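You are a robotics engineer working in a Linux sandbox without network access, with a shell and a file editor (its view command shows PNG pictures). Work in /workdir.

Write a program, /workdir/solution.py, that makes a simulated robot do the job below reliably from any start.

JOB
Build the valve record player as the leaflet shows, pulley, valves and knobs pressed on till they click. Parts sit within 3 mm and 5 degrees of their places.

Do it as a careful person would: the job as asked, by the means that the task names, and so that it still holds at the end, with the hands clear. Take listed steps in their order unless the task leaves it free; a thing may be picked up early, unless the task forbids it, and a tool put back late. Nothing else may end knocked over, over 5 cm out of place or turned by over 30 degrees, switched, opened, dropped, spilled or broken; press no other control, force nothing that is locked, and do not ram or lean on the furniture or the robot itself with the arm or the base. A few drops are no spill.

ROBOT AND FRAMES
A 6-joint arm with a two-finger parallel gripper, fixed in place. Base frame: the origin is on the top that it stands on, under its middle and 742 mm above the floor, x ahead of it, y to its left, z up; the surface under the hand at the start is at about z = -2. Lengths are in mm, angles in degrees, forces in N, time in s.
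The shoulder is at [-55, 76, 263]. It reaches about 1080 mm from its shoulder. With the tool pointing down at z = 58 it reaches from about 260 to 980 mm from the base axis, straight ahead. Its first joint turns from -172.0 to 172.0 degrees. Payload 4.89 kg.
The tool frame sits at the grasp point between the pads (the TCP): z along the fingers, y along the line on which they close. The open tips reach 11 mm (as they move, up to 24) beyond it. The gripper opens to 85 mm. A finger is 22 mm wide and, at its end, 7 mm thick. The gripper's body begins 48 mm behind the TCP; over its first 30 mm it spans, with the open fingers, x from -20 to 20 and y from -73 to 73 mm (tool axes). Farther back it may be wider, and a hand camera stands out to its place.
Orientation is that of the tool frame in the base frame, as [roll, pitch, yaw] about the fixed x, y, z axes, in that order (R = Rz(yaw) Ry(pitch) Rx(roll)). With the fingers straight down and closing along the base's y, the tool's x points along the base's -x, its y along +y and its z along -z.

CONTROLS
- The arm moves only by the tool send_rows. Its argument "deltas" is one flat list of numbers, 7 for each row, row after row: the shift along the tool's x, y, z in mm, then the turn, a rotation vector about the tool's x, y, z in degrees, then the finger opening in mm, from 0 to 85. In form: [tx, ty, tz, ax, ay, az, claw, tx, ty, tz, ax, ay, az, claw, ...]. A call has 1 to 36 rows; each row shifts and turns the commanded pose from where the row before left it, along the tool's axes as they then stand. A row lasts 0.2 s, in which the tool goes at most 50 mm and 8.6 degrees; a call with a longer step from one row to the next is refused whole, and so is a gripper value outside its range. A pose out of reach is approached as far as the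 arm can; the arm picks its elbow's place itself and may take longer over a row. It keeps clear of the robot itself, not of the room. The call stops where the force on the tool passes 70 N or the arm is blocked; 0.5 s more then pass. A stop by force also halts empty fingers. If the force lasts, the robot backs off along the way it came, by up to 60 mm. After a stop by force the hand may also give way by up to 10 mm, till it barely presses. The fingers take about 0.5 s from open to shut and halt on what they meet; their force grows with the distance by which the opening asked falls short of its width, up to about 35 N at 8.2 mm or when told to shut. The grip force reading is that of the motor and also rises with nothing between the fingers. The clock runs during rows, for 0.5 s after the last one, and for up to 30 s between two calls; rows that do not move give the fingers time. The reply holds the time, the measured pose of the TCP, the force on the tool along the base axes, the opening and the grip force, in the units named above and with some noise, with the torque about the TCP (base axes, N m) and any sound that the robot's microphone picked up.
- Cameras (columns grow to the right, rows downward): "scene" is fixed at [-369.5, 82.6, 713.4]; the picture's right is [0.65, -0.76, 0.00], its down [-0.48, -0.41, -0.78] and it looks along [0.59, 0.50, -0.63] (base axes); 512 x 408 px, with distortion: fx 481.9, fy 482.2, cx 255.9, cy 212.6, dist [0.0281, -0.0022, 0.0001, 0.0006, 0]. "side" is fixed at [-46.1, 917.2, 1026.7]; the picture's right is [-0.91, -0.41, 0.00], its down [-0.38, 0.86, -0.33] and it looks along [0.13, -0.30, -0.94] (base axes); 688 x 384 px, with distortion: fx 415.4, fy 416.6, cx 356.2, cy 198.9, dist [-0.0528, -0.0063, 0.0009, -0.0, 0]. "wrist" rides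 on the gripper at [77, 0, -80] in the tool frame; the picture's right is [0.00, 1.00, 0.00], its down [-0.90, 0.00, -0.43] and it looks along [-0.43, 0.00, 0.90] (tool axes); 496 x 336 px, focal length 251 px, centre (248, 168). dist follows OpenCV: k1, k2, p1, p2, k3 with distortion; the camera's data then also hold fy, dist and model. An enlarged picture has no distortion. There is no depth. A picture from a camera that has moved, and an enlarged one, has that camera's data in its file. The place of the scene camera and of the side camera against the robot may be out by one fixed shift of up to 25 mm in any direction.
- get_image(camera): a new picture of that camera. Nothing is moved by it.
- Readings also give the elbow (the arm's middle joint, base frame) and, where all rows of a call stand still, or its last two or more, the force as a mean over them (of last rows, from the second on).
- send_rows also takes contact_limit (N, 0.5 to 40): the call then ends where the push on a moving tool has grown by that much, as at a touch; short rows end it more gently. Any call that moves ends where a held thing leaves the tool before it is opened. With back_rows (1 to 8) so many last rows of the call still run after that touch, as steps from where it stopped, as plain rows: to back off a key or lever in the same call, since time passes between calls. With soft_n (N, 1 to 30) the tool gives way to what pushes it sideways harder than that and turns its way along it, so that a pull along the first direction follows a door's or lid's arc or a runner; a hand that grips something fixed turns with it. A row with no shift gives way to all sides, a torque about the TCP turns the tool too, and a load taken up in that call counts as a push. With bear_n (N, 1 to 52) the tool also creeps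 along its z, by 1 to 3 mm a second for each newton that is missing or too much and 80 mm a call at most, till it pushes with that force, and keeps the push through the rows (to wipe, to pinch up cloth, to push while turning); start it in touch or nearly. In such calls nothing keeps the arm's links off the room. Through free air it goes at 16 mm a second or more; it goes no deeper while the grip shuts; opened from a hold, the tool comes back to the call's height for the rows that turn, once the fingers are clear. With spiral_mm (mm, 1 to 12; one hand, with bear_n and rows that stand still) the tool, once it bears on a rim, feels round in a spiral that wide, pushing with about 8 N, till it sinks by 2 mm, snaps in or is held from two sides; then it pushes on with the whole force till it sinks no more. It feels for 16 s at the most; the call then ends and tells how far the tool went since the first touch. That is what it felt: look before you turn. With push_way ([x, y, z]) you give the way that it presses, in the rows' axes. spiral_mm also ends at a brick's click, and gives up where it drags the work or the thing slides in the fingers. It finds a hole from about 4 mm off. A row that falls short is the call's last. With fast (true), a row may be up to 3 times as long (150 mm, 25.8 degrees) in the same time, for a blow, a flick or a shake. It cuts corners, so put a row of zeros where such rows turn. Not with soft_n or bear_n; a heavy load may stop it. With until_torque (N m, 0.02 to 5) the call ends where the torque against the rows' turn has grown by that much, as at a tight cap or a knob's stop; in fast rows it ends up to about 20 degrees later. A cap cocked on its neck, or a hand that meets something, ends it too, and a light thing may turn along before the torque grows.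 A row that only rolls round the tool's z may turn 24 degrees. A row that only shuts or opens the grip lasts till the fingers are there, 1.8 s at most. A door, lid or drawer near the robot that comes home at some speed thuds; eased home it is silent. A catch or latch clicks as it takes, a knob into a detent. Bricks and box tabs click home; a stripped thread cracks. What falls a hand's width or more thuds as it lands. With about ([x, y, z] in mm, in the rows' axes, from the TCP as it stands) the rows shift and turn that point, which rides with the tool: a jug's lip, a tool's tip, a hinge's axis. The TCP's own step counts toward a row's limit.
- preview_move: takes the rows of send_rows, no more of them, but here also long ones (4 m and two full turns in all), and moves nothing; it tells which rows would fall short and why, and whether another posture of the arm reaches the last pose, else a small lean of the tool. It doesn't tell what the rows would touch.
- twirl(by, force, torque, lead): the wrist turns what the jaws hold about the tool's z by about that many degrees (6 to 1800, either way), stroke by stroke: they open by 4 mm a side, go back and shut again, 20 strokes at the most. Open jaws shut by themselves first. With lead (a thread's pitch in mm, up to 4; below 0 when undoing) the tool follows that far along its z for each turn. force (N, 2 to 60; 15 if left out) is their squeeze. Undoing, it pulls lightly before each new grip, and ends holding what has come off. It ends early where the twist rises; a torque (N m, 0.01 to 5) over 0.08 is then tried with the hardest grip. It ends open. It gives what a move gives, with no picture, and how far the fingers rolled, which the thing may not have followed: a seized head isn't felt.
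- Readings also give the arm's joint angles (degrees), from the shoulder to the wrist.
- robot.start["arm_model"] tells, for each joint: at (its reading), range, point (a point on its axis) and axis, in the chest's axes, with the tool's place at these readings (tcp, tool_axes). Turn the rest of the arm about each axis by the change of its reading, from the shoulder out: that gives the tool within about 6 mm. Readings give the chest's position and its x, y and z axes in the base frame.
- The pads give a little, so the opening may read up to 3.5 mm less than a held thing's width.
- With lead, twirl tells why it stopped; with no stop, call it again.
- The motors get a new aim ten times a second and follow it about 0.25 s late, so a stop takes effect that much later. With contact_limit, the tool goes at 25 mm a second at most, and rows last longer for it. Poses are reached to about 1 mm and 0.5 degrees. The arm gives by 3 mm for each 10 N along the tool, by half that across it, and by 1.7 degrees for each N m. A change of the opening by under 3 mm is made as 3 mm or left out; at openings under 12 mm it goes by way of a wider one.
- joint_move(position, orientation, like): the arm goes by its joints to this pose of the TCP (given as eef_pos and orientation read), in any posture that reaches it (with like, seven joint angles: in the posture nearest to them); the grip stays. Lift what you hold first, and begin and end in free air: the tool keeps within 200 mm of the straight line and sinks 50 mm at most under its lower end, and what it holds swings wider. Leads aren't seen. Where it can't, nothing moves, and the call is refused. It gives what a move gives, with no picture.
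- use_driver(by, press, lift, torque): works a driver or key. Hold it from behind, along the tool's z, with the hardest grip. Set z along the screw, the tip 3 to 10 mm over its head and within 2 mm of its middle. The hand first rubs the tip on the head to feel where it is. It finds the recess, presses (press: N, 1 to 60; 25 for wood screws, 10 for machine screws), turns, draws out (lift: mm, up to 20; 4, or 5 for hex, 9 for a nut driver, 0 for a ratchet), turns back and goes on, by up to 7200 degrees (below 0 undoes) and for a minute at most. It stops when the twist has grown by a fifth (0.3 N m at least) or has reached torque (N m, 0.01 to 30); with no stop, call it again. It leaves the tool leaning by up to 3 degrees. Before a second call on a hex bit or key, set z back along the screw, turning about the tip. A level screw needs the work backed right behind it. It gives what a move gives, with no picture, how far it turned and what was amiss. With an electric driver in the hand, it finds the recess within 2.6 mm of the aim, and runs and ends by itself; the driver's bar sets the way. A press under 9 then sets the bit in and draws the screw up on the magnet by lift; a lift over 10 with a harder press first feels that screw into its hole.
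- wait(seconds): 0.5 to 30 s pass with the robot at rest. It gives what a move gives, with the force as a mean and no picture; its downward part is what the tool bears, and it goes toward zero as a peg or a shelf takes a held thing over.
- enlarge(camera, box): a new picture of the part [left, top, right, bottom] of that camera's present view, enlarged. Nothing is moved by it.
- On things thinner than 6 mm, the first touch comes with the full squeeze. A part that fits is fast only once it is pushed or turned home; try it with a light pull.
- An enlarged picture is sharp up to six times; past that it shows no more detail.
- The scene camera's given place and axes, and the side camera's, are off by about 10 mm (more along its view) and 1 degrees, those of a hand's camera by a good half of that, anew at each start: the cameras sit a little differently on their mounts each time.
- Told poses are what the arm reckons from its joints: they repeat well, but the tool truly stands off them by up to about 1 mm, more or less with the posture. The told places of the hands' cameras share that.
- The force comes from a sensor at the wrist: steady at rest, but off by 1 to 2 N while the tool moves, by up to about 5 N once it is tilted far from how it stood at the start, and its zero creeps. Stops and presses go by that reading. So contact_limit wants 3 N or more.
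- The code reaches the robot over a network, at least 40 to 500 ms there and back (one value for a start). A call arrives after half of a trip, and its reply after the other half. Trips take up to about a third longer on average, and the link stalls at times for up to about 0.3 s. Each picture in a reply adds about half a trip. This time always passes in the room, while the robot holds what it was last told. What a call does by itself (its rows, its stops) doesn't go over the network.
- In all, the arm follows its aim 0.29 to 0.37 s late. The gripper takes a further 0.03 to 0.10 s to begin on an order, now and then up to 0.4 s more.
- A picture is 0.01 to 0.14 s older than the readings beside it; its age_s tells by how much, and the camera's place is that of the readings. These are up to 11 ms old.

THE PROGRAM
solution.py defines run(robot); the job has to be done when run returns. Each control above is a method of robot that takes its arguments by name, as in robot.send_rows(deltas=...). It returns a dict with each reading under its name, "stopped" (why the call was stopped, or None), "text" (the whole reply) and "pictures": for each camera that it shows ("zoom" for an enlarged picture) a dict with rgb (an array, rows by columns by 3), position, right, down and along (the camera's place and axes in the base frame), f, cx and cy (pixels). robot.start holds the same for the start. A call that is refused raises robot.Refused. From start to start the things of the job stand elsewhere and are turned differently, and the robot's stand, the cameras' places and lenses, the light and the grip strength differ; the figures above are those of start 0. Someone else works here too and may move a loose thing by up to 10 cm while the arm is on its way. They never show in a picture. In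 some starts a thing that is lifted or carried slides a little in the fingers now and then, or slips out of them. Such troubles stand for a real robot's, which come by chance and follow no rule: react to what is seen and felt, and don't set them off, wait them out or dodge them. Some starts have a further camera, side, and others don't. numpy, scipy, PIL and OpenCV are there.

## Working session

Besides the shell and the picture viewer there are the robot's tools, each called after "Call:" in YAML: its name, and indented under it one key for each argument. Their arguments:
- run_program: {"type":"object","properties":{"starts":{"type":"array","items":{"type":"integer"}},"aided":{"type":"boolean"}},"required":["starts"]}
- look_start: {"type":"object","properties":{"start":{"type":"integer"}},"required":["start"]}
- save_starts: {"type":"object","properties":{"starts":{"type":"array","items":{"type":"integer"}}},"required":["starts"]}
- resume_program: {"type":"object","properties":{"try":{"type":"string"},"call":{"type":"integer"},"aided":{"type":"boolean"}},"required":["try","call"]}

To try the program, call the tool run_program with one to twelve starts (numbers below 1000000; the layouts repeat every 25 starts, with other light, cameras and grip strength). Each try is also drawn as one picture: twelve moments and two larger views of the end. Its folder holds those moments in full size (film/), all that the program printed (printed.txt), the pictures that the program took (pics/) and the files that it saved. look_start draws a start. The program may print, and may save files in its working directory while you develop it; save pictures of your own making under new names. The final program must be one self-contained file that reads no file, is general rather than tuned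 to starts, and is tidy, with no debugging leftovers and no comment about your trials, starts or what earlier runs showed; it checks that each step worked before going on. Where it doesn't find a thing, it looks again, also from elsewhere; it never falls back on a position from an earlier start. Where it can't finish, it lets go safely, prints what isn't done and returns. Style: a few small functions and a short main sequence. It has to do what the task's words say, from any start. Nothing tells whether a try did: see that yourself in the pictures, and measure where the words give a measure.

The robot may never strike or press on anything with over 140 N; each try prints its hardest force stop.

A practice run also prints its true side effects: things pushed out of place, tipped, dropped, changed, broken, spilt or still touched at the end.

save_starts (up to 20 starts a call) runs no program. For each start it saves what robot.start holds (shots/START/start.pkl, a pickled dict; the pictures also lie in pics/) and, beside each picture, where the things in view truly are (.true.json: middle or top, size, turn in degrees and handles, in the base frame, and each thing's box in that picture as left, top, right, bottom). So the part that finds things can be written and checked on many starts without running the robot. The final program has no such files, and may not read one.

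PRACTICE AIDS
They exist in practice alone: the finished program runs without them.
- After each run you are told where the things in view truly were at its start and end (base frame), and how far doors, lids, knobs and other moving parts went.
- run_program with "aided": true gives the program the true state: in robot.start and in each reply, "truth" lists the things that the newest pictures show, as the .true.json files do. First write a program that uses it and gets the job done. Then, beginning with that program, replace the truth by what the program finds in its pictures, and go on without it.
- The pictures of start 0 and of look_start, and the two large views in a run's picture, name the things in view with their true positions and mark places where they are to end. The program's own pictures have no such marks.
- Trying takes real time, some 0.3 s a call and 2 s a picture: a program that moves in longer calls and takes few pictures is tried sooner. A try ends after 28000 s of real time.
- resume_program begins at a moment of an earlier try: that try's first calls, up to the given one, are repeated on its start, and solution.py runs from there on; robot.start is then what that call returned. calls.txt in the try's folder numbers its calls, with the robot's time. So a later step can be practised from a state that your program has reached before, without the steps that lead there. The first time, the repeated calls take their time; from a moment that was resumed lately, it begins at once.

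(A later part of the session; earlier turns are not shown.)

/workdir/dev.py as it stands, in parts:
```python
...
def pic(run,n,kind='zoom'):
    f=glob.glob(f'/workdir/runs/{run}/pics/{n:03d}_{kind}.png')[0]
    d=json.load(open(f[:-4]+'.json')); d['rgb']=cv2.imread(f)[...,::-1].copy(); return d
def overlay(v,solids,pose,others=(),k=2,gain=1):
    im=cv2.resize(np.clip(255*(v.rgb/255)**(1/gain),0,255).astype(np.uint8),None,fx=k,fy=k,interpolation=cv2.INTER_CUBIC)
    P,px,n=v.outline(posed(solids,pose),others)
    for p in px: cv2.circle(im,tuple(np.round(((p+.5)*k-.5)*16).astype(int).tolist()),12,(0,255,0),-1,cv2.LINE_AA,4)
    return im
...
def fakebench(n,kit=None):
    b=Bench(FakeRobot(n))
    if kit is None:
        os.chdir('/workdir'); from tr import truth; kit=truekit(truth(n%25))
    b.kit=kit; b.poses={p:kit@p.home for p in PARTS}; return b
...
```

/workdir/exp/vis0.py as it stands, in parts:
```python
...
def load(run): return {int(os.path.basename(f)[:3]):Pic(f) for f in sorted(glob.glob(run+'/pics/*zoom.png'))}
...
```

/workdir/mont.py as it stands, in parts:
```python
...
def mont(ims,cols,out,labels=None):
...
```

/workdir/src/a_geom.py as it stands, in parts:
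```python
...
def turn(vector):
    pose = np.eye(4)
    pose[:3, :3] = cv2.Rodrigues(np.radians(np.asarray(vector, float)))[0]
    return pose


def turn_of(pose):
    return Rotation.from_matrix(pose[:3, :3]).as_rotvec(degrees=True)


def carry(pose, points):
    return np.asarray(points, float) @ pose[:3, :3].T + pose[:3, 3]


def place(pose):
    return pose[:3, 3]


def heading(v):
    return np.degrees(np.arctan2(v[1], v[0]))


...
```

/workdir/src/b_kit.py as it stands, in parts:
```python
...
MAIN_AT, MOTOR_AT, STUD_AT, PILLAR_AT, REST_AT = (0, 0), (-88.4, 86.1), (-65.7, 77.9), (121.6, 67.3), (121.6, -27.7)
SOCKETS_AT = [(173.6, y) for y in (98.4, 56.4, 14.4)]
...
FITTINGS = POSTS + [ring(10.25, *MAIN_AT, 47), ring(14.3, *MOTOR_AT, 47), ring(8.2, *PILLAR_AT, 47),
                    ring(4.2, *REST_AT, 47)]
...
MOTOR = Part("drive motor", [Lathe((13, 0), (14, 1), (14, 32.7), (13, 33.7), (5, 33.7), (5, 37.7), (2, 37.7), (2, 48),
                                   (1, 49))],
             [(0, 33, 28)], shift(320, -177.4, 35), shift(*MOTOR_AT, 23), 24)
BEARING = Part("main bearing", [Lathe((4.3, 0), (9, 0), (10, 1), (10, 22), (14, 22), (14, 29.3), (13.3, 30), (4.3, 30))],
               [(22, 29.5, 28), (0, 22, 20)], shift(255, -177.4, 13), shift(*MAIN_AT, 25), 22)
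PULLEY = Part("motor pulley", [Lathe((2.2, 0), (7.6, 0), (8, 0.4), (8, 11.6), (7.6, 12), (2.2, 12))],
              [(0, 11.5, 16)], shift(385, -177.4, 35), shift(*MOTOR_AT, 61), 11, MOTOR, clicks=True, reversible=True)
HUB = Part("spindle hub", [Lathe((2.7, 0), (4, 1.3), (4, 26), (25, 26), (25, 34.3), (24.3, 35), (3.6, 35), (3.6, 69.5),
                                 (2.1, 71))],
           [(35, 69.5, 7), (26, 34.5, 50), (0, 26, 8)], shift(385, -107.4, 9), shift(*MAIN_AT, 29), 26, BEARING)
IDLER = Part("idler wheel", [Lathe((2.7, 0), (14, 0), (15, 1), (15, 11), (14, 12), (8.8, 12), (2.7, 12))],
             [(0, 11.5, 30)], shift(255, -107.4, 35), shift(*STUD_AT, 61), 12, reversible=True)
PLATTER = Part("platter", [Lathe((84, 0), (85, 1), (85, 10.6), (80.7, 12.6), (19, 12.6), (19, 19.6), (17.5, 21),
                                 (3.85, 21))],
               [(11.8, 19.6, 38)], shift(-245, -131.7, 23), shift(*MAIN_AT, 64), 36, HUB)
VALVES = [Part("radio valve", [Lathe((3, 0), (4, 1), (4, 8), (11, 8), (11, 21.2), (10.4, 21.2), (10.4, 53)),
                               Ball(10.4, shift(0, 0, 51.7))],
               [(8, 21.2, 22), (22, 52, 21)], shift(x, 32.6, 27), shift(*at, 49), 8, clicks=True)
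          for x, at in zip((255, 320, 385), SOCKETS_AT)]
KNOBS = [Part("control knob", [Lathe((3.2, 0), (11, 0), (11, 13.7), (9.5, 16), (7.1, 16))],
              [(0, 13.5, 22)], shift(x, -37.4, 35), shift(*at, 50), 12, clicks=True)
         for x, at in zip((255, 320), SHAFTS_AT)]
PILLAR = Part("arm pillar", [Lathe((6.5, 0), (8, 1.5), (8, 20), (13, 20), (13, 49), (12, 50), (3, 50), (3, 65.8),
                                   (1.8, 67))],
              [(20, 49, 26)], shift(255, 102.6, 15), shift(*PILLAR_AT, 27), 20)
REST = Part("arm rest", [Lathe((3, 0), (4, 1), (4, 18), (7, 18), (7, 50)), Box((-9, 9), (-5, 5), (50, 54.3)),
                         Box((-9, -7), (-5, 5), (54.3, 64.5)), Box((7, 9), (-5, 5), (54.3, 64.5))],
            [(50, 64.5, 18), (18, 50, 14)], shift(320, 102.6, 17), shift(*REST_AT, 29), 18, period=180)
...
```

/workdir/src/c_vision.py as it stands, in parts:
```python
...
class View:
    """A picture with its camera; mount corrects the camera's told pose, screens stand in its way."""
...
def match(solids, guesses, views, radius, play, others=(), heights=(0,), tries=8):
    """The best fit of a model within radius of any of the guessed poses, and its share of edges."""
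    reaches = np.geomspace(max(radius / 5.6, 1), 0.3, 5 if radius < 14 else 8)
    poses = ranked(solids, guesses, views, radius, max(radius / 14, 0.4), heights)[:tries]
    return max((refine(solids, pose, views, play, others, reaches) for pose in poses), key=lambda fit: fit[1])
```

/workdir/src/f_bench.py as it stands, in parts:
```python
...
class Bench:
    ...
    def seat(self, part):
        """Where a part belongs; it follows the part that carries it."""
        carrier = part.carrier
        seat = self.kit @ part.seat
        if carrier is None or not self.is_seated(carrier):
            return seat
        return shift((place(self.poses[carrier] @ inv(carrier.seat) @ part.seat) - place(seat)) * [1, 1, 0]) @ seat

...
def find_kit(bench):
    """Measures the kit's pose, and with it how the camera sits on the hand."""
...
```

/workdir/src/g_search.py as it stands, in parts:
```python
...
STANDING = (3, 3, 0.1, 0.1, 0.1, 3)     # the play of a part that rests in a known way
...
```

```bash
cd /workdir && ls runs/040_start221 runs/040_start221/pics | head -30; ls runs/040_start221/pics | wc -l; cut -c1-150 runs/040_start221/calls.txt | sed -n '1,12p'; cat dev.py | head -80; cat ov.py; cat mont.py
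```

```text
runs/040_start221:
calls.txt
film
film.png
pics
printed.txt
solution.py

runs/040_start221/pics:
000_scene.json
000_scene.png
000_side.json
000_side.png
000_wrist.json
000_wrist.png
004_zoom.json
004_zoom.png
008_zoom.json
008_zoom.png
012_zoom.json
012_zoom.png
016_zoom.json
016_zoom.png
020_zoom.json
020_zoom.png
023_zoom.json
023_zoom.png
027_zoom.json
027_zoom.png
030_zoom.json
356
1 5.6 s preview_move
2 9.0 s send_rows
3 9.2 s enlarge
4 12.1 s preview_move
5 14.8 s send_rows
6 15.0 s enlarge
7 16.8 s preview_move
8 20.0 s send_rows
9 20.1 s enlarge
10 23.3 s preview_move
11 27.1 s send_rows
12 27.2 s enlarge
import glob,os,json,pickle,time
os.makedirs('/tmp/devw',exist_ok=True)
for f in sorted(glob.glob('/workdir/src/[a-y]_*.py')): exec(compile(open(f).read(),f,'exec'))
from mont import mont
def say(*a): print(*a)
def keep(*a): pass
def show(*a): pass
def log_reply(*a): pass
def pic(run,n,kind='zoom'):
    f=glob.glob(f'/workdir/runs/{run}/pics/{n:03d}_{kind}.png')[0]
    d=json.load(open(f[:-4]+'.json')); d['rgb']=cv2.imread(f)[...,::-1].copy(); return d
def overlay(v,solids,pose,others=(),k=2,gain=1):
    im=cv2.resize(np.clip(255*(v.rgb/255)**(1/gain),0,255).astype(np.uint8),None,fx=k,fy=k,interpolation=cv2.INTER_CUBIC)
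    P,px,n=v.outline(posed(solids,pose),others)
    for p in px: cv2.circle(im,tuple(np.round(((p+.5)*k-.5)*16).astype(int).tolist()),12,(0,255,0),-1,cv2.LINE_AA,4)
    return im
def tri(*obs):
    A=np.zeros((3,3));b=np.zeros(3)
    for v,uv in obs:
        p=place(v.pose); d=unit(v.pose[:3,:3]@np.r_[(np.array(uv)-v.centre)/v.f,1]);M=np.eye(3)-np.outer(d,d);A+=M;b+=M@p
    return np.linalg.solve(A,b)
def kept(run):
    out=[]
    with open(f'/workdir/runs/{run}/keep.pkl','rb') as f:
        while True:
            try: out.append(pickle.load(f))
            except EOFError: return out
def kview(e):
    t,_,n,label,rgb,told,pose,f,centre,ap,op,ppose,share=e
    v=View(dict(right=told[:3,0],down=told[:3,1],along=told[:3,2],position=told[:3,3],f=f,cx=centre[0]+.5,cy=centre[1]+.5,rgb=rgb),inv(told)@pose,posed(hand_solids(round(op))[4:],ap))
    v.label,v.hand,v.opening,v.fit,v.share,v.n=label,ap,op,ppose,share,n
    return v
def views(run): return {e[2]:kview(e) for e in kept(run) if e[1]=='view'}
def calib(run): return [e[2:] for e in kept(run) if e[1]=='calibration'][-1]
class FakeRobot:
    class Refused(Exception): pass
    def __init__(s,n): s.start=pickle.load(open(f'/workdir/shots/{n%25}/start.pkl','rb'))
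    def preview_move(s,**k): return {}
def fakebench(n,kit=None):
    b=Bench(FakeRobot(n))
    if kit is None:
        os.chdir('/workdir'); from tr import truth; kit=truekit(truth(n%25))
    b.kit=kit; b.poses={p:kit@p.home for p in PARTS}; return b
SL={'drive motor':(320,-177),'idler wheel':(255,-107),'platter':(-245,-131.5),'record weight':(385,-37),'arm rest':(320,103),'counterweight':(385,103),'motor pulley':(385,-177),'vinyl single':(-245,56)}
def truekit(truth):
    A=np.array([SL[t['name']] for t in truth if t['name'] in SL]); B=np.array([t['centre'][:2] for t in truth if t['name'] in SL])
    a=(A-A.mean(0))@[1,1j]; b=(B-B.mean(0))@[1,1j]; yaw=np.degrees(np.angle((b*a.conj()).sum()))
    return shift(*B.mean(0),0)@turn(yaw*Z)@shift(*-A.mean(0),0)
import sys,cv2,glob
from mont import mont
# ov.py run cols scale idx...
d,cols,sc=sys.argv[1],int(sys.argv[2]),float(sys.argv[3]); idx=[]
for a in sys.argv[4:]:
    if '_' in a: d=a; continue
    x,_,y=a.partition('-'); idx+=[f'runs/{d}/o{i:03d}.jpg' for i in range(int(x),int(y or x)+1)]
mont([cv2.resize(cv2.imread(f)[...,::-1],None,fx=sc,fy=sc,interpolation=cv2.INTER_AREA) for f in idx if glob.glob(f)],cols,'v/a.png')
import pickle,sys,numpy as np,cv2
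def mont(ims,cols,out,labels=None):
    h=max(i.shape[0] for i in ims);w=max(i.shape[1] for i in ims)
    rows=(len(ims)+cols-1)//cols
    M=np.zeros((rows*h,cols*w,3),np.uint8)
    for k,i in enumerate(ims):
        i=i.copy()
        if labels: cv2.putText(i,str(labels[k]),(4,18),0,0.6,(255,0,255),2)
        M[k//cols*h:k//cols*h+i.shape[0],k%cols*w:k%cols*w+i.shape[1]]=i
    cv2.imwrite(out,M[...,::-1])
if __name__=='__main__':
    cam=sys.argv[1]; S=list(map(int,sys.argv[3:]))
    D=[pickle.load(open(f'shots/{s}/start.pkl','rb')) for s in S]
    mont([d['pictures'][cam]['rgb'] for d in D],3,sys.argv[2],S)
```

```bash
cd /workdir && cat src/h_plan.py src/e_hand.py
```

```text
# ---------------------------------------------------------------- choosing a grip

SPREAD, RELEASE = 14, 7  # how much wider than a part the fingers open to take it and to leave it


@dataclass
class Plan:
    grasp: np.ndarray   # the tool's pose in the part's frame
    width: float
    target: np.ndarray  # where the part is to go
    depth: float        # the way that it slides into that place
    short: float        # the last bit of that way, which it has to slide by itself


@lru_cache(None)
def rolls(step):
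    return np.array([turn(angle * Z) for angle in range(0, 360, step)])


@lru_cache(None)
def grasps(part):
    """All ways to hold a part: their costs, tool poses and widths."""
    found = []
    pitches = [*range(-170, 181, 10), -15, -5, 5, 15]
    for (rank, (low, high, width)), pitch, past in product(enumerate(part.holds), pitches, (0, 3, 6, -3.5)):
        stretch = np.outer(np.arange(low + 0.25, high, 0.5), Z)
        for height in np.arange(low - 10.5, high, 2) + 11 * abs(np.sin(np.radians(pitch))):
            tips = shift(-np.sign(pitch) * past, 0, height) @ pointing_down(0, pitch)
            x, _, z = carry(inv(tips), stretch).T
            touch = 0.5 * ((np.abs(x) < 9) & (z < 0) & (z > -18)).sum()
            if touch >= 4.5 and (pitch or not past):
                cost = 3 * rank + 60 / touch + norm(carry(tips, -9 * Z) - part.middle) / 30
                found.append((cost, tips @ shift(0, 0, -tip_reach(width)), width))
    length = 2 * part.middle[2]
    for aside, way in product((0, -4, 4), (90, -90)) if part.size < 35 else ():
        endwise = shift(part.middle) @ turn(way * X) @ pointing_down(0) @ shift(aside, 0, 3 - tip_reach(length))
        found.append((20 + abs(aside), endwise, length))
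    ways = {(REST, 18): rolls(180) @ turn(90 * Z), (TONE_ARM, 24): rolls(180)}  # these holds are not free all round
    found = [(cost, way @ tool, width) for cost, tool, width in found for way in ways.get((part, width), rolls(15))]
    for along, roll, side in product((28, 50, 72), rolls(4), (0, 180)) if part is TONE_ARM else ():
        across = TUBE.at @ shift(0, 0, along) @ roll @ turn(-90 * Y) @ pointing_down(side)
        found.append((12 + along / 15, across @ shift(0, 0, 3 - tip_reach(7)), 7))
    return tuple(map(np.array, zip(*found)))


def awkwardness(bench, poses):
    """The cost of a hand's poses: none if upright, with the camera to the front, and unlike any that failed."""
    lean = np.degrees(np.arccos(np.clip(-poses[..., 2, 2], -1, 1)))
    side = wrap(heading([poses[..., 0, 0], poses[..., 1, 0]]) - bench.front)
    cost = np.where(lean > 61, np.inf, (lean / 14) ** 2 + lean / 8 + np.abs(side - 5) / 60)
    for failed in bench.failures:
        alike = (poses[..., :3, :3] * failed[:3, :3]).sum(-2).clip(0) ** [8, 8, 100]
        cost += 2 * alike.sum(-1) * (norm(poses[..., :2, 3] - failed[:2, 3], axis=-1) < 25)
    return cost


def room_test(bench, part):
    """A test of whether the hand can come down to a pose and work its fingers there.

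    Whether the arm gets there is worked out only once for all like poses within a cell of the given size."""
    others, known = bench.bodies(without=part), {}

    def has_room(tool, width, extra, cell=50):
        exact, rough = (cell, width, *tool.round(1).flat), (cell, *tool[:3, :3].round(1).flat, *(place(tool) // cell))
        if exact not in known and known.get(rough, True):
            known[exact] = all(hand_is_clear(raised(tool, height), width + more, others)
                               for height, more in ((0, 0), (0, extra), (12, extra), (30, extra)))
            if known[exact] and rough not in known:
                known[rough] = bench.route(tool, 2 * part.middle[2], 12) is not None
        return known.get(exact) and known[rough]

    return has_room


def choose(bench, part, targets, depth):
    """The least awkward plan that takes a part from where it lies to one of the targets, or None."""
    pose, has_room = bench.poses[part], room_test(bench, part)
    shorts = [short for short in (0, 3, 6, 9) if short <= depth / 2 and not (short and part.clicks)]
    taking, tools, widths = grasps(part)
    taking = taking + awkwardness(bench, pose @ tools)
    options = [(cost + awkwardness(bench, targets @ grasp), grasp, width)
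               for cost, grasp, width in zip(taking, tools, widths) if cost < np.inf]
    best, least = None, np.inf
    for costs, grasp, width in sorted(options, key=lambda option: option[0].min()):
        fits = (gaps(posed(part.solids, pose), carry(raised(pose @ grasp, height), hand_skin(width + more))).min() > 0.2
                for height, more in ((0, 2), (10, SPREAD - 4), (25, SPREAD - 4)))
        if costs.min() < least and has_room(pose @ grasp, width, SPREAD) and all(fits):
            for short, k in product(shorts, costs.argsort()):
                ends = (pose @ grasp, width, SPREAD), (raised(targets[k] @ grasp, short), width, RELEASE)
                if costs[k] + short < least and all(has_room(*end, cell) for cell in (50, 5) for end in ends):
                    best, least = Plan(grasp, width, targets[k], depth, short), costs[k] + short - 0.3
    if best: say("plan", part.name, "cost %.1f" % least, "w", best.width, "tip", carry(best.grasp, tip_reach(best.width) * Z), "short", best.short, *[(round(float(norm(lean_and_side(p)[0]))), round(float(wrap(lean_and_side(p)[1] - bench.front)))) for p in (pose @ best.grasp, best.target @ best.grasp)], "depth", depth, "tilt", round(tilt(best.target)))  # DBG
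    return best


def plan_seating(bench, part):
    return choose(bench, part, bench.seat(part) @ rolls(part.period), part.depth)


def open_spot(bench, part):
    """A free place on the table, in front of the kit."""
    spots = carry(bench.kit, [(x, -305, GROUND[0].high[2]) for x in (60, -40, 160)])
    return max(spots, key=lambda spot: gaps(bench.bodies(without=part)[len(FIXTURES):], spot[None], 120.0)[0])


def in_the_open(bench, part, pose, grasp):
    """The pose of a part set down on the open spot as it is, but turned so that the hand can get there."""
    spot = open_spot(bench, part)
    for yaw in 0, 45, -45, 90, -90, 180:
        target = laid(part, turn(yaw * Z) @ pose, spot, spot[2])
        if bench.route(target @ grasp, reserve=12):
            return target
    raise Trouble(f"there is no place to set the {part.name} down")


def grasps_from_above(bench, part):
    """Ways for an upright hand to close along or across a part as it lies: costs, tool poses and widths."""
    pose = bench.poses[part]
    axis = bench.front if abs(pose[2, 2]) > 0.98 else heading(pose[:3, 2])
    for side, skew, aside, deep in product(range(0, 360, 90), range(-12, 13, 3), range(-9, 10), (5, 3, 1, -2)):
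        tips = shift(carry(pose, part.middle)) @ pointing_down(axis + side + skew) @ shift(aside, 0, deep)
        x, y, z = carry(inv(tips) @ pose, part.points).T
        held = y[(np.abs(x) < 11) & (z < 0)]
        if len(held) and np.ptp(held) < 75:
            tool = tips @ shift(0, (held.min() + held.max()) / 2, -tip_reach(np.ptp(held)))
            yield awkwardness(bench, tool) + abs(skew) / 3 + abs(aside) / 3 - deep, tool, np.ptp(held)


def plan_fishing_out(bench, part):
    """A plan to lift a part out of a tight place, such as the gap between plinth and tray."""
    pose, others = bench.poses[part], bench.bodies(without=part)
    ways = [(cost - 1.5 * spare, tool, width, spare) for cost, tool, width in grasps_from_above(bench, part)
            for spare in (1, 0, -1)]
    for _, tool, width, spare in sorted(ways, key=lambda way: way[0]):
        if all(hand_is_clear(tool, width + more, others, spare) for more in (SPREAD, 0)) and bench.route(tool):
            say("plan fishing", spare, width, carry(inv(bench.kit) @ tool, tip_reach(width) * Z), wrap(lean_and_side(tool)[1] - bench.front))  # DBG
            return Plan(inv(pose) @ tool, width, in_the_open(bench, part, pose, inv(pose) @ tool), 0, 0)
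    raise Trouble(f"the {part.name} lies where the hand cannot take it")


def plan_laying_out(bench, part):
    """A plan to lay a part out in the open, where the hand can get a better grip on it."""
    lying = min(range(45, 100), key=lambda lean: -carry(turn(lean * X), part.points - part.middle)[:, 2].min())
    spot, ways = open_spot(bench, part), [(0, (90,), 0), (lying, (0, 180), 0)]
    if part is TONE_ARM:  # let go at such a lean, it rolls on towards upright
        ways = [(lean, (90, -90), 5 * bool(lean)) for lean in (0, 28, -28, 116, -116)]
    for lean, yaws, drop in ways:
        targets = [laid(part, turn((bench.front + yaw) * Z) @ turn(lean * X) @ roll, spot, spot[2] + drop)
                   for yaw, roll in product(yaws, rolls(part.period))]
        if plan := choose(bench, part, np.array(targets), 0):
            return plan
    return plan_fishing_out(bench, part)


# ---------------------------------------------------------------- the arm

def pointing_down(side, lean=0.0):
    """The hand pointing down with its camera towards the heading side, leant over to that side."""
    return turn(side * Z) @ turn(lean * Y) @ turn(180 * X)


def lean_and_side(pose):
    lean = swing(-Z, pose[:3, 2])
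    return lean, heading((turn(-lean) @ pose)[:3, 0])


def tip_reach(opening):
    return np.sqrt(57.15 ** 2 - (opening / 2 - 6) ** 2) - 33.15


@lru_cache(None)
def hand_solids(opening):
    half, tip = opening / 2, tip_reach(opening)
    link = np.array([0, 34 - opening / 2.9, -12 - opening / 4 - tip])
    solids = [Box((-20, 20), (-40, 40), (-100, -48)), Lathe((40, -200), (40, -96)),
              Box((62, 98), (-16, 16), (-120, -88)), Box((-57, -30), (-18, 18), (-125, -83))]
    for side in np.eye(4), turn(180 * Z):
        solids += [Box((-11, 11), (half, half + 7), (tip - 38, tip), side),
                   Box((-8, 8), (half, half + 11), (tip - 13, tip - 5), side),
                   Box((-8, 8), (half, half + 14), (tip - 44, tip - 12), side),
                   Box((-20, 20), (half, half + 15), (-50, tip - 39), side),
                   Box((-14, 14), (half, half + 31), (tip - 58, tip - 43), side),
                   Box((-14, 14), (-7, 7), (0, norm(link) + 7),
                       side @ shift(0, half + 24, tip - 51) @ turn(swing(Z, link)))]
    return solids


def hand_skin(opening):
    return skin(*hand_solids(min(round(opening), 85)))


def hand_is_clear(pose, opening, bodies, spare=1.2):
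    """Whether the fingertips keep this far from the bodies, and the rest of the hand a little farther."""
    points = hand_skin(opening)
    margins = spare + np.minimum(0.07 * (points[:, 2].max() - points[:, 2]), 4)
    return (gaps(bodies, carry(pose, points), spare + 5) > margins).all()


def between(start, goal, pitch=45.0, spin=0):
    """Poses from start to goal, a row apart; spin adds whole turns about the tool's axis."""
    leans, sides = zip(lean_and_side(start), lean_and_side(goal))
    twist = wrap(sides[1] - sides[0]) + 360 * spin
    count = int(max(norm(place(goal) - place(start)) / pitch, (abs(twist) + norm(leans[1] - leans[0])) / 8.4)) + 1
    return [shift(place(start) * (1 - t) + place(goal) * t) @ turn(leans[0] * (1 - t) + leans[1] * t)
            @ pointing_down(sides[0] + t * twist) for t in np.arange(1, count + 1) / count]


def rows_through(poses, claws):
    steps = [inv(a) @ b for a, b in zip(poses, poses[1:])]
    return [float(x) for step, claw in zip(steps, np.broadcast_to(claws, len(steps)))
            for x in (*place(step), *turn_of(step), claw)]


class Arm:
    """pose is where the hand is, aimed where it was told to be."""

    def __init__(self, robot):
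        self.robot, self.claw, self.mount, self.clicked = robot, 85.0, np.eye(4), False
        self.read(robot.start)
        self.model = {key: np.array(value, float) for key, value in robot.start["arm_model"].items()}
        self.model["range"][5] = -155, 155  # bent farther, the hand meets the forearm
        self.chest = shift(robot.start["chest position"])
        self.lens = View(robot.start["pictures"]["wrist"])
        self.eye = inv(self.pose) @ self.lens.told

    def read(self, reply, aimed=None):
        """Takes in a reply; tells whether its call ran to the end."""
        rotation = Rotation.from_euler("xyz", reply["orientation"], degrees=True)
        self.pose = shift(reply["eef_pos"]) @ turn(rotation.as_rotvec(degrees=True))
        self.joints, self.opening = np.array(reply["joint angles"]), reply["opening"]
        self.force = np.array(reply.get("mean force", reply["wrist_force"]))
        self.clicked |= bool(re.search("heard.*(click|snap)", reply["text"]))
        ran = not reply["stopped"] and "out of reach" not in reply["text"]
        self.aimed = aimed if ran and aimed is not None else self.pose
        log_reply(self, reply)  # DBG
        return ran

    def links(self, joints):
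        """The tool's pose and the joints' places and axes at these joint angles."""
        model, pose, points, axes = self.model, self.chest, [], []
        for point, axis, angle in zip(model["point"], model["axis"], joints - model["at"]):
            points.append(carry(pose, point))
            axes.append(pose[:3, :3] @ axis)
            pose = pose @ shift(point) @ turn(axis * angle) @ shift(-point)
        tool = shift(model["tcp"])
        tool[:3, :3] = model["tool_axes"].T
        return pose @ tool, np.array(points), np.array(axes)

    def solve(self, goal, joints):
        """The joint angles near the given ones that reach the goal, or None."""
        for _ in range(25):
            pose, points, axes = self.links(joints)
            miss = np.r_[place(goal) - place(pose), 5 * turn_of(goal @ inv(pose))]
            if norm(miss) < 1:
                return joints
            slopes = np.c_[np.radians(np.cross(axes, place(pose) - points)), 5 * axes]
            step = np.linalg.solve(slopes @ slopes.T + 0.02 * np.eye(len(joints)), slopes @ miss)
            joints = joints + step * min(1, 25 / np.abs(step).max())
        return None

    def limb_points(self, joints):
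        """Points along the middle of the forearm and the wrist."""
        pose, points, axes = self.links(joints)
        wrist = carry(pose, -242 * Z)
        ends = [(points[3], points[4]), (points[4] + 20 * axes[4], points[5]), (points[5] + 20 * axes[5], wrist),
                (carry(pose, -265 * Z), carry(pose, -200 * Z))]
        return np.concatenate([np.linspace(a, b, 6) for a, b in ends])

    def can_follow(self, poses, bodies, reserve):
        """Whether the arm gets through the poses, clear of the bodies and itself, with a reserve in its joints."""
        joints, limbs = self.joints, []
        low = np.minimum(self.model["range"][:, 0] + reserve, joints - 1)
        high = np.maximum(self.model["range"][:, 1] - 2, joints + 1)
        for pose in poses:
            before, joints = joints, self.solve(pose, joints)
            if joints is None or np.abs(joints - before).max() > 35 or (joints < low).any() or (joints > high).any():
                return False
            limbs.append(self.limb_points(joints))
        if gaps(bodies, np.array(limbs), 70.0).min() < 63:
            return False
        some = poses[::-(len(poses) // 35 + 1)][::-1] + [raised(poses[-1], -1.4 * reserve)]
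        try:
            return not self.robot.preview_move(deltas=rows_through([self.aimed] + some, self.claw)).get("would fall short")
        except self.robot.Refused:
            return False

    def follow(self, poses, claws=None, **options):
        """Sends the poses as rows; tells whether all of them ran."""
        rows = rows_through([self.aimed] + poses, self.claw if claws is None else claws)
        self.claw, aimed = rows[-1], None if "bear_n" in options else poses[-1]
        return all(self.read(self.robot.send_rows(deltas=rows[first:first + 7 * 36], **options), aimed)
                   for first in range(0, len(rows), 7 * 36))

    def move(self, goal, pitch=20.0, **options):
        return self.follow(between(self.aimed, goal, pitch) + [goal], **options)

    def grip(self, opening):
        self.follow([self.aimed] * 2, np.clip(opening, 0, 85))

    def jump(self, goal, joints):
        angles = Rotation.from_matrix(goal[:3, :3]).as_euler("xyz", degrees=True)
        reply = self.robot.joint_move(position=place(goal).tolist(), orientation=angles.tolist(), like=joints.tolist())
        if not self.read(reply, goal):
            raise Trouble("the hand was stopped on its way")

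    def aim(self, goal):
        """Goes to a pose close by, through free air, as exactly as the arm can."""
        self.jump(goal, self.joints)
        for _ in range(3):
            miss = place(goal) - place(self.pose)
            if norm(miss[:2]) > 0.4:
                self.move(shift(0.5 * miss) @ self.aimed)
        say("      aim", place(goal) - place(self.pose))  # DBG

    def bend(self, joints):
        """Turns the joints evenly to these angles."""
        for step in np.linspace(self.joints, joints, 6)[1:]:
            self.jump(self.links(step)[0], step)

    def picture(self, point=None, size=None):
        """A view from the hand's camera, enlarged to what lies within size of the point."""
        height, width = self.lens.rgb.shape[:2]
        middle = half = np.array([width, height]) / 2
        if point is not None:
            self.lens.pose = self.pose @ self.eye @ self.mount
            half = middle * np.clip(size * self.lens.scale(point) / middle[1], 1 / 6, 1)
            middle = np.clip(self.lens.pixels(point), half, 2 * middle - half)
        reply = self.robot.enlarge(camera="wrist", box=np.r_[middle - half, middle + half].tolist())
        _STATE["truth"] = reply.get("truth", [])  # DBG
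        return View(reply["pictures"]["zoom"], self.mount, posed(hand_solids(round(self.opening))[4:], self.pose))

    def facing(self, point, side, slant, distance, aside=0):
        """The pose from which the camera sees the point from the heading side, slant off the vertical."""
        sight = (turn(12 * X) @ turn(aside * Y))[:3, 2] * distance
        return shift(point) @ pointing_down(side, slant - 13.4) @ shift(-carry(self.eye, sight))
```

```bash
cd /workdir && cat > t.py <<'E'
import glob,cv2,sys
from mont import mont
run=sys.argv[1]; a,b=int(sys.argv[2]),int(sys.argv[3])
fs=sorted(glob.glob(f'runs/{run}/pics/*_zoom.png'),key=lambda f:int(f.split('/')[-1].split('_')[0]))
print(len(fs))
fs=fs[a:b]
mont([cv2.resize(cv2.imread(f)[...,::-1],None,fx=.4,fy=.4,interpolation=cv2.INTER_AREA) for f in fs],8,'v/a.png',[f.split('/')[-1].split('_')[0] for f in fs])
E
cp t.py zs.py; python3 zs.py 040_start221 64 128
```

```text
175
```

View /workdir/v/a.png

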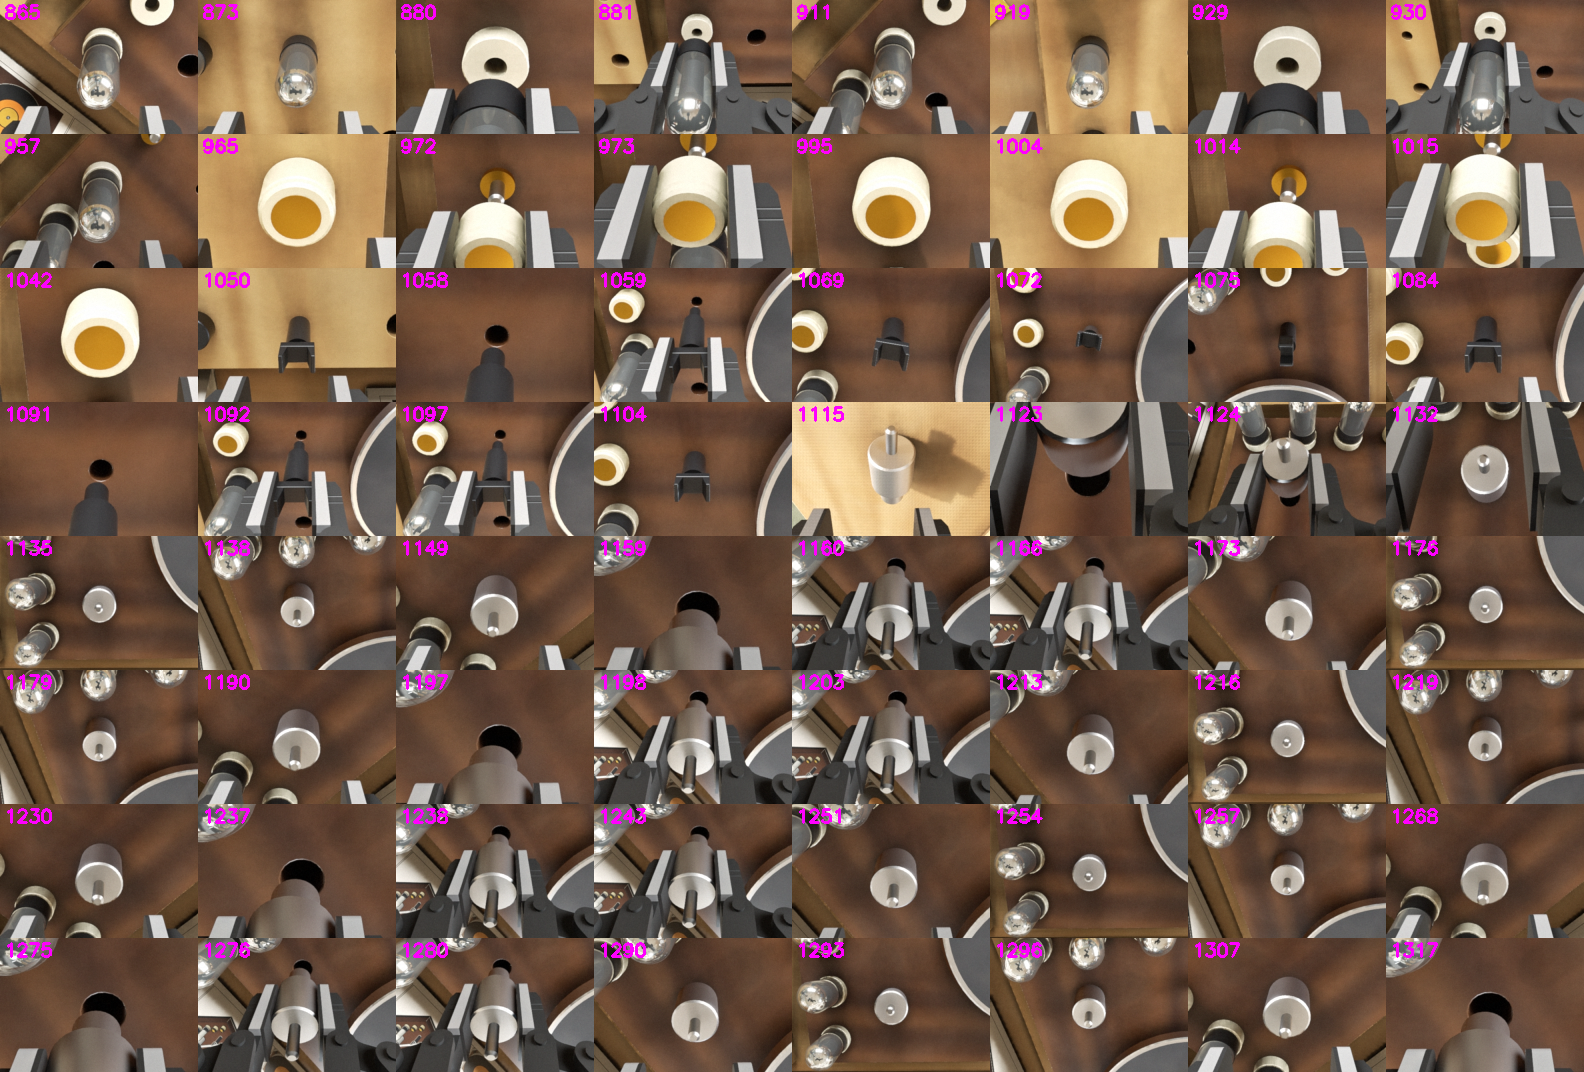

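```bash
cd /workdir && cat > recal.py <<'E'
from dev import *
import sys
def recal(run,n):
    fs=sorted(int(f.split('/')[-1].split('_')[0]) for f in glob.glob(f'/workdir/runs/{run}/pics/*_zoom.png'))
    b=fakebench(n,np.eye(4)); it=iter(fs)
    b.look=lambda *a,**k: View(pic(run,next(it)),b.arm.mount)
    b.arm.robot.start['pictures']={k:pic(run,0,k) for k in ('scene','wrist')}
    find_kit(b); return b,fs
E
cat > t.py <<'E'
from recal import *
run='040_start221'
b,fs=recal(run,221)
pickle.dump((b.kit,b.arm.mount),open('v/cal221.pkl','wb'))
print(b.kit, heading(b.kit[:3,0]), carry(b.kit,(*PILLAR_AT,61)),carry(b.kit,(*REST_AT,61)),carry(b.kit,(*MOTOR_AT,61)),[carry(b.kit,(*s,61)) for s in SOCKETS_AT])
E
python3 t.py 2>&1 | tail -12; python3 zs.py 040_start221 0 64
```

```text
adjust [ 8.18  0.07  9.91  0.03  0.44  0.19  0.56  0.11  0.02 -0.19] 0.4374862022942687
adjust [ 8.03  0.02  9.87  0.04  0.47  0.2  -0.08  0.02 -0.05  0.  ] 0.4449110467843963
adjust [ 7.74 -0.31  9.89  0.02  0.54  0.21 -0.19  0.03 -0.15 -0.01] 0.45482358214768104
adjust [ 7.81 -0.28  9.83  0.01  0.54  0.21  0.04  0.07  0.06 -0.  ] 0.4469503385267939
adjust [ 7.72 -0.25  9.78 -0.    0.57  0.22  0.01  0.03  0.03  0.01] 0.45522963844978254
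adjust [ 7.77 -0.25  9.77 -0.01  0.56  0.21  0.01 -0.01 -0.   -0.01] 0.47078047891985353
adjust [ 7.78 -0.01  9.77  0.06  0.55  0.24  0.15  0.05 -0.04 -0.04] 0.2273502623310337
adjust [ 7.74  0.16  9.77  0.1   0.56  0.25  0.07  0.03 -0.01 -0.02] 0.2052816646588085
[[  0.11   0.99   0.   212.65]
 [ -0.99   0.11   0.   724.37]
 [  0.     0.     1.    -0.01]
 [  0.     0.     0.     1.  ]] -83.79076109094991 [292.7  610.77  60.99] [198.26 600.49  60.99] [288.68 821.57  60.99] [array([329.25, 562.44,  60.99]), array([287.49, 557.89,  60.99]), array([245.74, 553.35,  60.99])]
175
```

View /workdir/v/a.png

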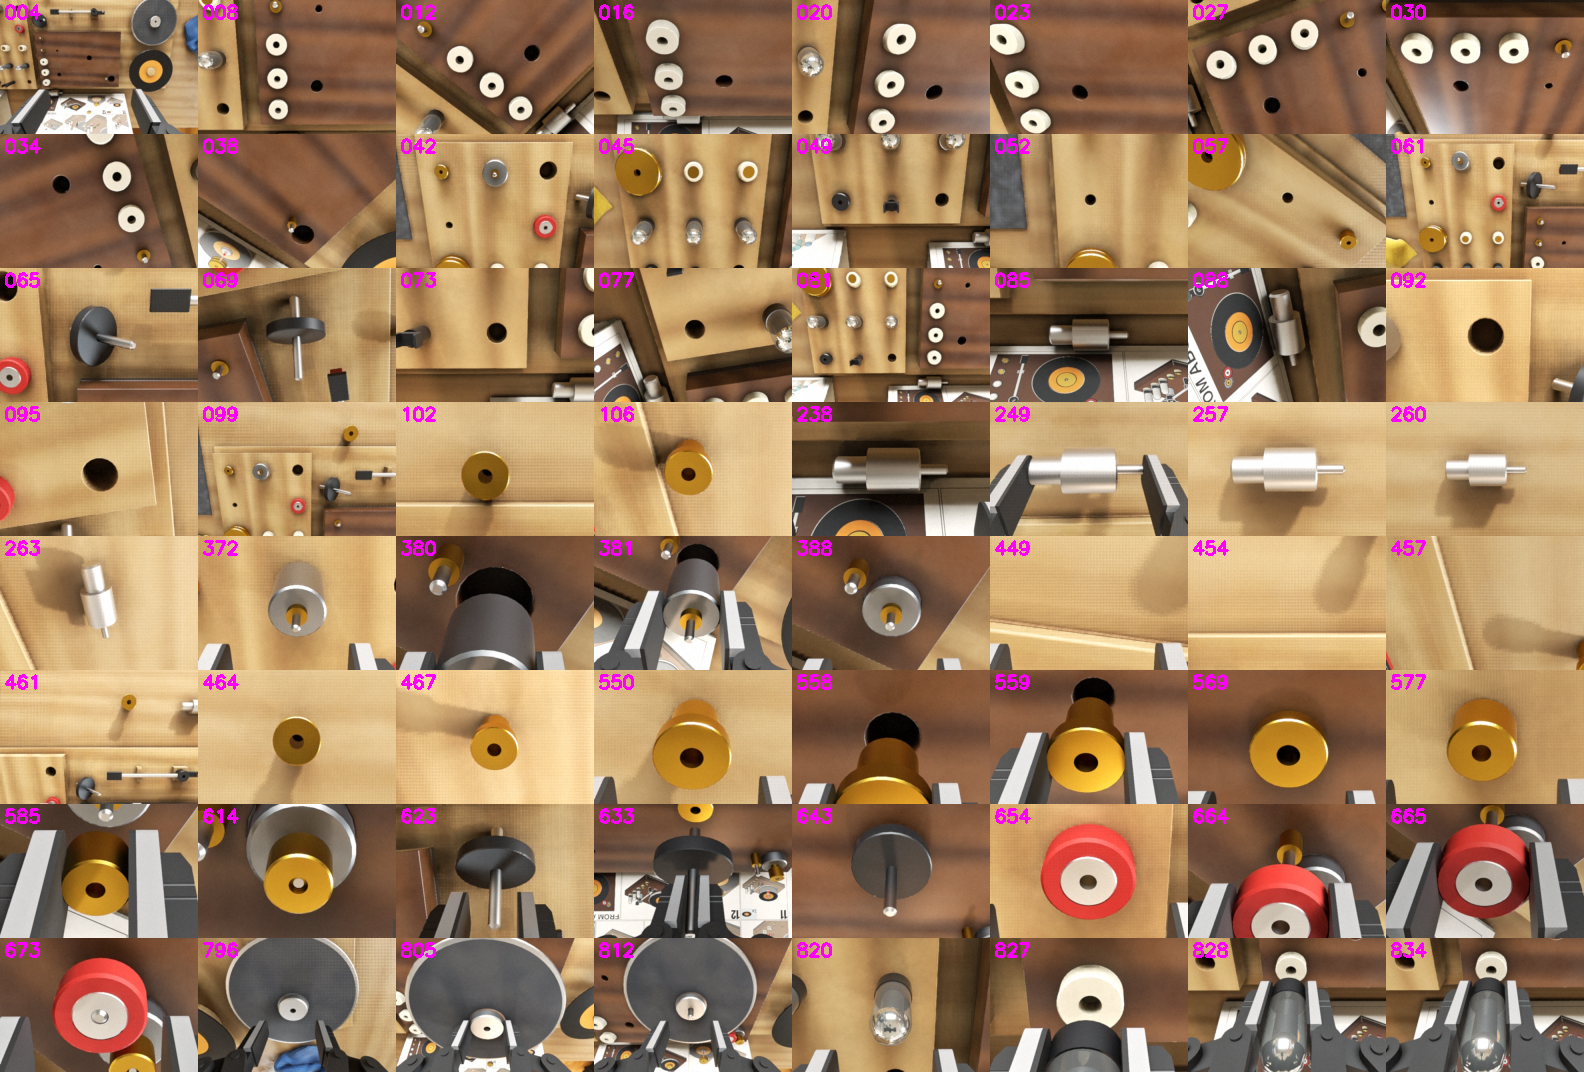

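```bash
cd /workdir && cat > t.py <<'E'
from recal import *
run='040_start221'
kit,mount=pickle.load(open('v/cal221.pkl','rb'))
for n in (8,12,38,81,380,558,664,827,880,929,972,1014,1058,1091,1159,1197):
    v=View(pic(run,n),mount)
    p,s=match(FITTINGS,[kit],[v],7,(3,3,.01,1e-3,1e-3,1e-3))
    print(n,place(p-kit).round(2),round(s,2))
for n,part in ((388,MOTOR),(569,BEARING),(614,PULLEY),(643,HUB),(673,IDLER),(812,PLATTER),(865,VALVES[0]),(911,VALVES[1]),(957,VALVES[2]),(995,KNOBS[0]),(1042,KNOBS[1]),(1173,PILLAR)):
    v=View(pic(run,n),mount)
    p,s=match(part.solids,[kit@part.seat],[v],7,STANDING)
    print(n,part.name,place(p-kit@part.seat).round(2),round(s,2))
E
python3 t.py 2>&1 | tail -32; sed -n '795,868p' runs/040_start221/calls.txt | tr '\n' ';'
```

```text
8 [-0.5  -0.23 -0.  ] 0.71
12 [0.04 0.01 0.  ] 0.71
38 [ 0.04 -0.12 -0.  ] 0.68
81 [-0.58  0.34  0.  ] 0.64
380 [-0.04 -0.21  0.  ] 0.67
558 [ 0.2  -0.05 -0.  ] 0.63
664 [-0.   -0.28 -0.  ] 0.53
827 [ 0.27 -0.15  0.  ] 0.66
880 [ 0.33 -0.23  0.  ] 0.54
929 [ 0.33 -0.11  0.  ] 0.61
972 [ 0.18 -0.15  0.  ] 0.57
1014 [-0.52 -0.19  0.  ] 0.59
1058 [-0.   -0.13  0.  ] 0.97
1091 [0.04 0.25 0.  ] 0.97
1159 [ 0.02  2.96 -0.  ] 0.56
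1197 [-0.03  3.06 -0.  ] 0.55
388 drive motor [0.24 0.2  0.  ] 0.65
569 main bearing [-0.44  0.84 -0.  ] 0.68
614 motor pulley [ 0.05  0.33 -0.  ] 0.92
643 spindle hub [-0.44  1.   -0.  ] 0.75
673 idler wheel [-0.38 -0.39 -0.  ] 0.83
812 platter [-0.53  0.58 -0.  ] 0.66
865 radio valve [ 0.09 -0.13  0.  ] 0.72
911 radio valve [-0.01 -0.27  0.  ] 0.67
957 radio valve [ 0.17 -0.12  0.  ] 0.68
995 control knob [ 0.28 -0.13  0.  ] 0.77
1042 control knob [-0.48 -0.2   0.  ] 0.7
1173 arm pillar [0.23 3.16 0.  ] 0.64
795 946.3 s joint_move;796 947.4 s send_rows;797 948.6 s send_rows;798 949.7 s send_rows;799 958.5 s send_rows;800 959.8 s send_rows;801 961.0 s send_rows;802 962.1 s send_rows;803 963.6 s send_rows;804 965.4 s send_rows;805 966.8 s send_rows;806 967.0 s preview_move;807 969.9 s send_rows;808 971.0 s joint_move;809 972.1 s send_rows;810 974.1 s send_rows;811 975.2 s send_rows;812 976.4 s send_rows;813 977.5 s send_rows;814 978.7 s send_rows;815 980.0 s send_rows;816 982.7 s joint_move;817 984.7 s send_rows;818 985.9 s send_rows;819 987.0 s send_rows;820 988.1 s send_rows;821 989.3 s send_rows;822 990.7 s send_rows;823 992.2 s send_rows;824 992.4 s enlarge;825 994.8 s preview_move;826 995.0 s preview_move;827 995.1 s preview_move;828 995.3 s preview_move;829 996.6 s send_rows;830 996.8 s preview_move;831 999.7 s send_rows;832 999.9 s enlarge;833 1001.1 s joint_move;834 1004.6 s send_rows;835 1005.6 s joint_move;836 1007.5 s send_rows;837 1007.7 s preview_move;838 1011.3 s send_rows;839 1011.4 s enlarge;840 1011.7 s enlarge;841 1014.2 s joint_move;842 1016.2 s send_rows;843 1017.5 s send_rows;844 1018.7 s send_rows;845 1019.8 s send_rows;846 1021.2 s send_rows;847 1022.9 s send_rows;848 1024.3 s send_rows;849 1024.5 s preview_move;850 1027.4 s send_rows;851 1028.5 s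 joint_move;852 1030.4 s send_rows;853 1031.6 s send_rows;854 1032.7 s send_rows;855 1033.9 s send_rows;856 1035.0 s send_rows;857 1036.4 s send_rows;858 1039.1 s joint_move;859 1040.2 s send_rows;860 1041.4 s send_rows;861 1042.5 s send_rows;862 1044.5 s send_rows;863 1045.6 s send_rows;864 1046.8 s send_rows;865 1048.0 s send_rows;866 1049.1 s send_rows;867 1050.5 s send_rows;868 1052.0 s send_rows;
```

```bash
cd /workdir && cat > t.py <<'E'
from recal import *
run='040_start221'
kit,mount=pickle.load(open('v/cal221.pkl','rb'))
ims=[]
for n,part in ((1069,REST),(1072,REST),(1084,REST),(1092,KNOBS[0]),(1097,KNOBS[0]),(1104,KNOBS[0]),(1104,REST),(1124,VALVES[1]),(1132,PILLAR),(1135,PILLAR),(1138,PILLAR),(1149,PILLAR)):
    v=View(pic(run,n),mount)
    p,s=match(part.solids,[kit@part.seat@turn(a*Z) for a in (range(-15,16,3) if part is REST else [0])],[v],7,STANDING)
    print(n,part.name,place(p-kit@part.seat).round(2),round(s,2),turn_of(p@inv(kit@part.seat)).round(1), (inv(kit)@v.pose)[:3,2:].T.round(2).tolist())
    ims.append(overlay(v,part.solids,p,k=1))
mont(ims,4,'v/a.png')
E
python3 t.py 2>&1 | tail -32; sed -n '1025,1100p' runs/040_start221/calls.txt | tr '\n' ';'
```

```text
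1069 arm rest [ 0.14  0.5  -0.  ] 0.53 [ -0.   -0.  -11.2] [[-0.01, 0.44, -0.9], [112.71, -101.5, 244.9]]
1072 arm rest [0.26 0.38 0.  ] 0.6 [ 0.   0.  -9.1] [[-0.01, 0.35, -0.94], [113.48, -57.42, 283.49]]
1084 arm rest [ 0.19  0.16 -0.  ] 0.52 [ -0.   -0.  -11.4] [[0.06, 0.42, -0.9], [102.34, -96.85, 211.37]]
1092 control knob [0.47 0.41 0.  ] 0.58 [ 0.  0. -0.] [[-0.01, 0.43, -0.9], [114.24, -99.18, 206.47]]
1097 control knob [0.25 0.22 0.  ] 0.6 [ 0.  0. -0.] [[-0.01, 0.43, -0.9], [115.49, -99.49, 206.77]]
1104 control knob [0.38 0.25 0.  ] 0.63 [ 0.  0. -0.] [[-0.01, 0.43, -0.9], [114.65, -98.92, 244.45]]
1104 arm rest [-0.01  0.13 -0.  ] 0.59 [-0.  -0.   0.1] [[-0.01, 0.43, -0.9], [114.65, -98.92, 244.45]]
1124 radio valve [ 0.18  0.99 -0.  ] 0.67 [0. 0. 0.] [[0.57, -0.01, -0.82], [75.76, 58.53, 212.53]]
1132 arm pillar [ 0.53  2.87 -0.  ] 0.83 [-0.  0. -0.] [[0.57, -0.01, -0.82], [74.35, 59.49, 260.13]]
1135 arm pillar [0.03 3.05 0.  ] 0.77 [ 0. -0. -0.] [[-0.01, 0.34, -0.94], [111.03, 38.7, 282.39]]
1138 arm pillar [0.17 2.57 0.  ] 0.64 [-0.  0. -0.] [[-0.59, 0.1, -0.8], [209.09, 44.28, 264.59]]
1149 arm pillar [-0.2   2.57  0.  ] 0.75 [ 0. -0. -0.] [[0.3, 0.31, -0.9], [62.58, 21.57, 210.67]]
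1025 1245.7 s preview_move;1026 1247.8 s send_rows;1027 1248.0 s enlarge;1028 1248.2 s preview_move;1029 1252.4 s send_rows;1030 1252.5 s enlarge;1031 1282.8 s preview_move;1032 1283.0 s preview_move;1033 1283.2 s preview_move;1034 1283.5 s preview_move;1035 1284.7 s send_rows;1036 1284.9 s preview_move;1037 1289.2 s send_rows;1038 1289.4 s enlarge;1039 1290.6 s joint_move;1040 1292.9 s send_rows;1041 1293.9 s joint_move;1042 1295.2 s send_rows;1043 1295.4 s preview_move;1044 1298.4 s send_rows;1045 1298.5 s enlarge;1046 1298.8 s enlarge;1047 1302.1 s joint_move;1048 1303.2 s send_rows;1049 1305.2 s send_rows;1050 1306.5 s send_rows;1051 1306.7 s enlarge;1052 1310.0 s joint_move;1053 1313.9 s send_rows;1054 1315.1 s send_rows;1055 1316.2 s send_rows;1056 1317.6 s send_rows;1057 1319.3 s send_rows;1058 1319.5 s enlarge;1059 1321.2 s preview_move;1060 1328.2 s preview_move;1061 1328.5 s preview_move;1062 1330.1 s preview_move;1063 1331.1 s preview_move;1064 1331.3 s preview_move;1065 1331.7 s preview_move;1066 1336.3 s send_rows;1067 1336.5 s preview_move;1068 1341.9 s send_rows;1069 1342.0 s enlarge;1070 1343.2 s joint_move;1071 1345.2 s send_rows;1072 1346.1 s joint_move;1073 1348.1 s send_rows;1074 1348.3 s preview_move;1075 1356.3 s send_rows;1076 1356.5 s enlarge;1077 1356.7 s enlarge;1078 1359.0 s joint_move;1079 1360.2 s send_rows;1080 1362.1 s send_rows;1081 1363.7 s send_rows;1082 1364.8 s send_rows;1083 1366.2 s send_rows;1084 1367.9 s send_rows;1085 1368.1 s enlarge;1086 1368.5 s preview_move;1087 1373.8 s send_rows;1088 1374.0 s enlarge;1089 1374.2 s preview_move;1090 1378.4 s send_rows;1091 1378.5 s enlarge;1092 1402.4 s preview_move;1093 1402.6 s preview_move;1094 1402.8 s preview_move;1095 1403.0 s preview_move;1096 1403.4 s preview_move;1097 1403.6 s preview_move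;1098 1403.9 s preview_move;1099 1405.3 s send_rows;1100 1405.6 s preview_move;
```

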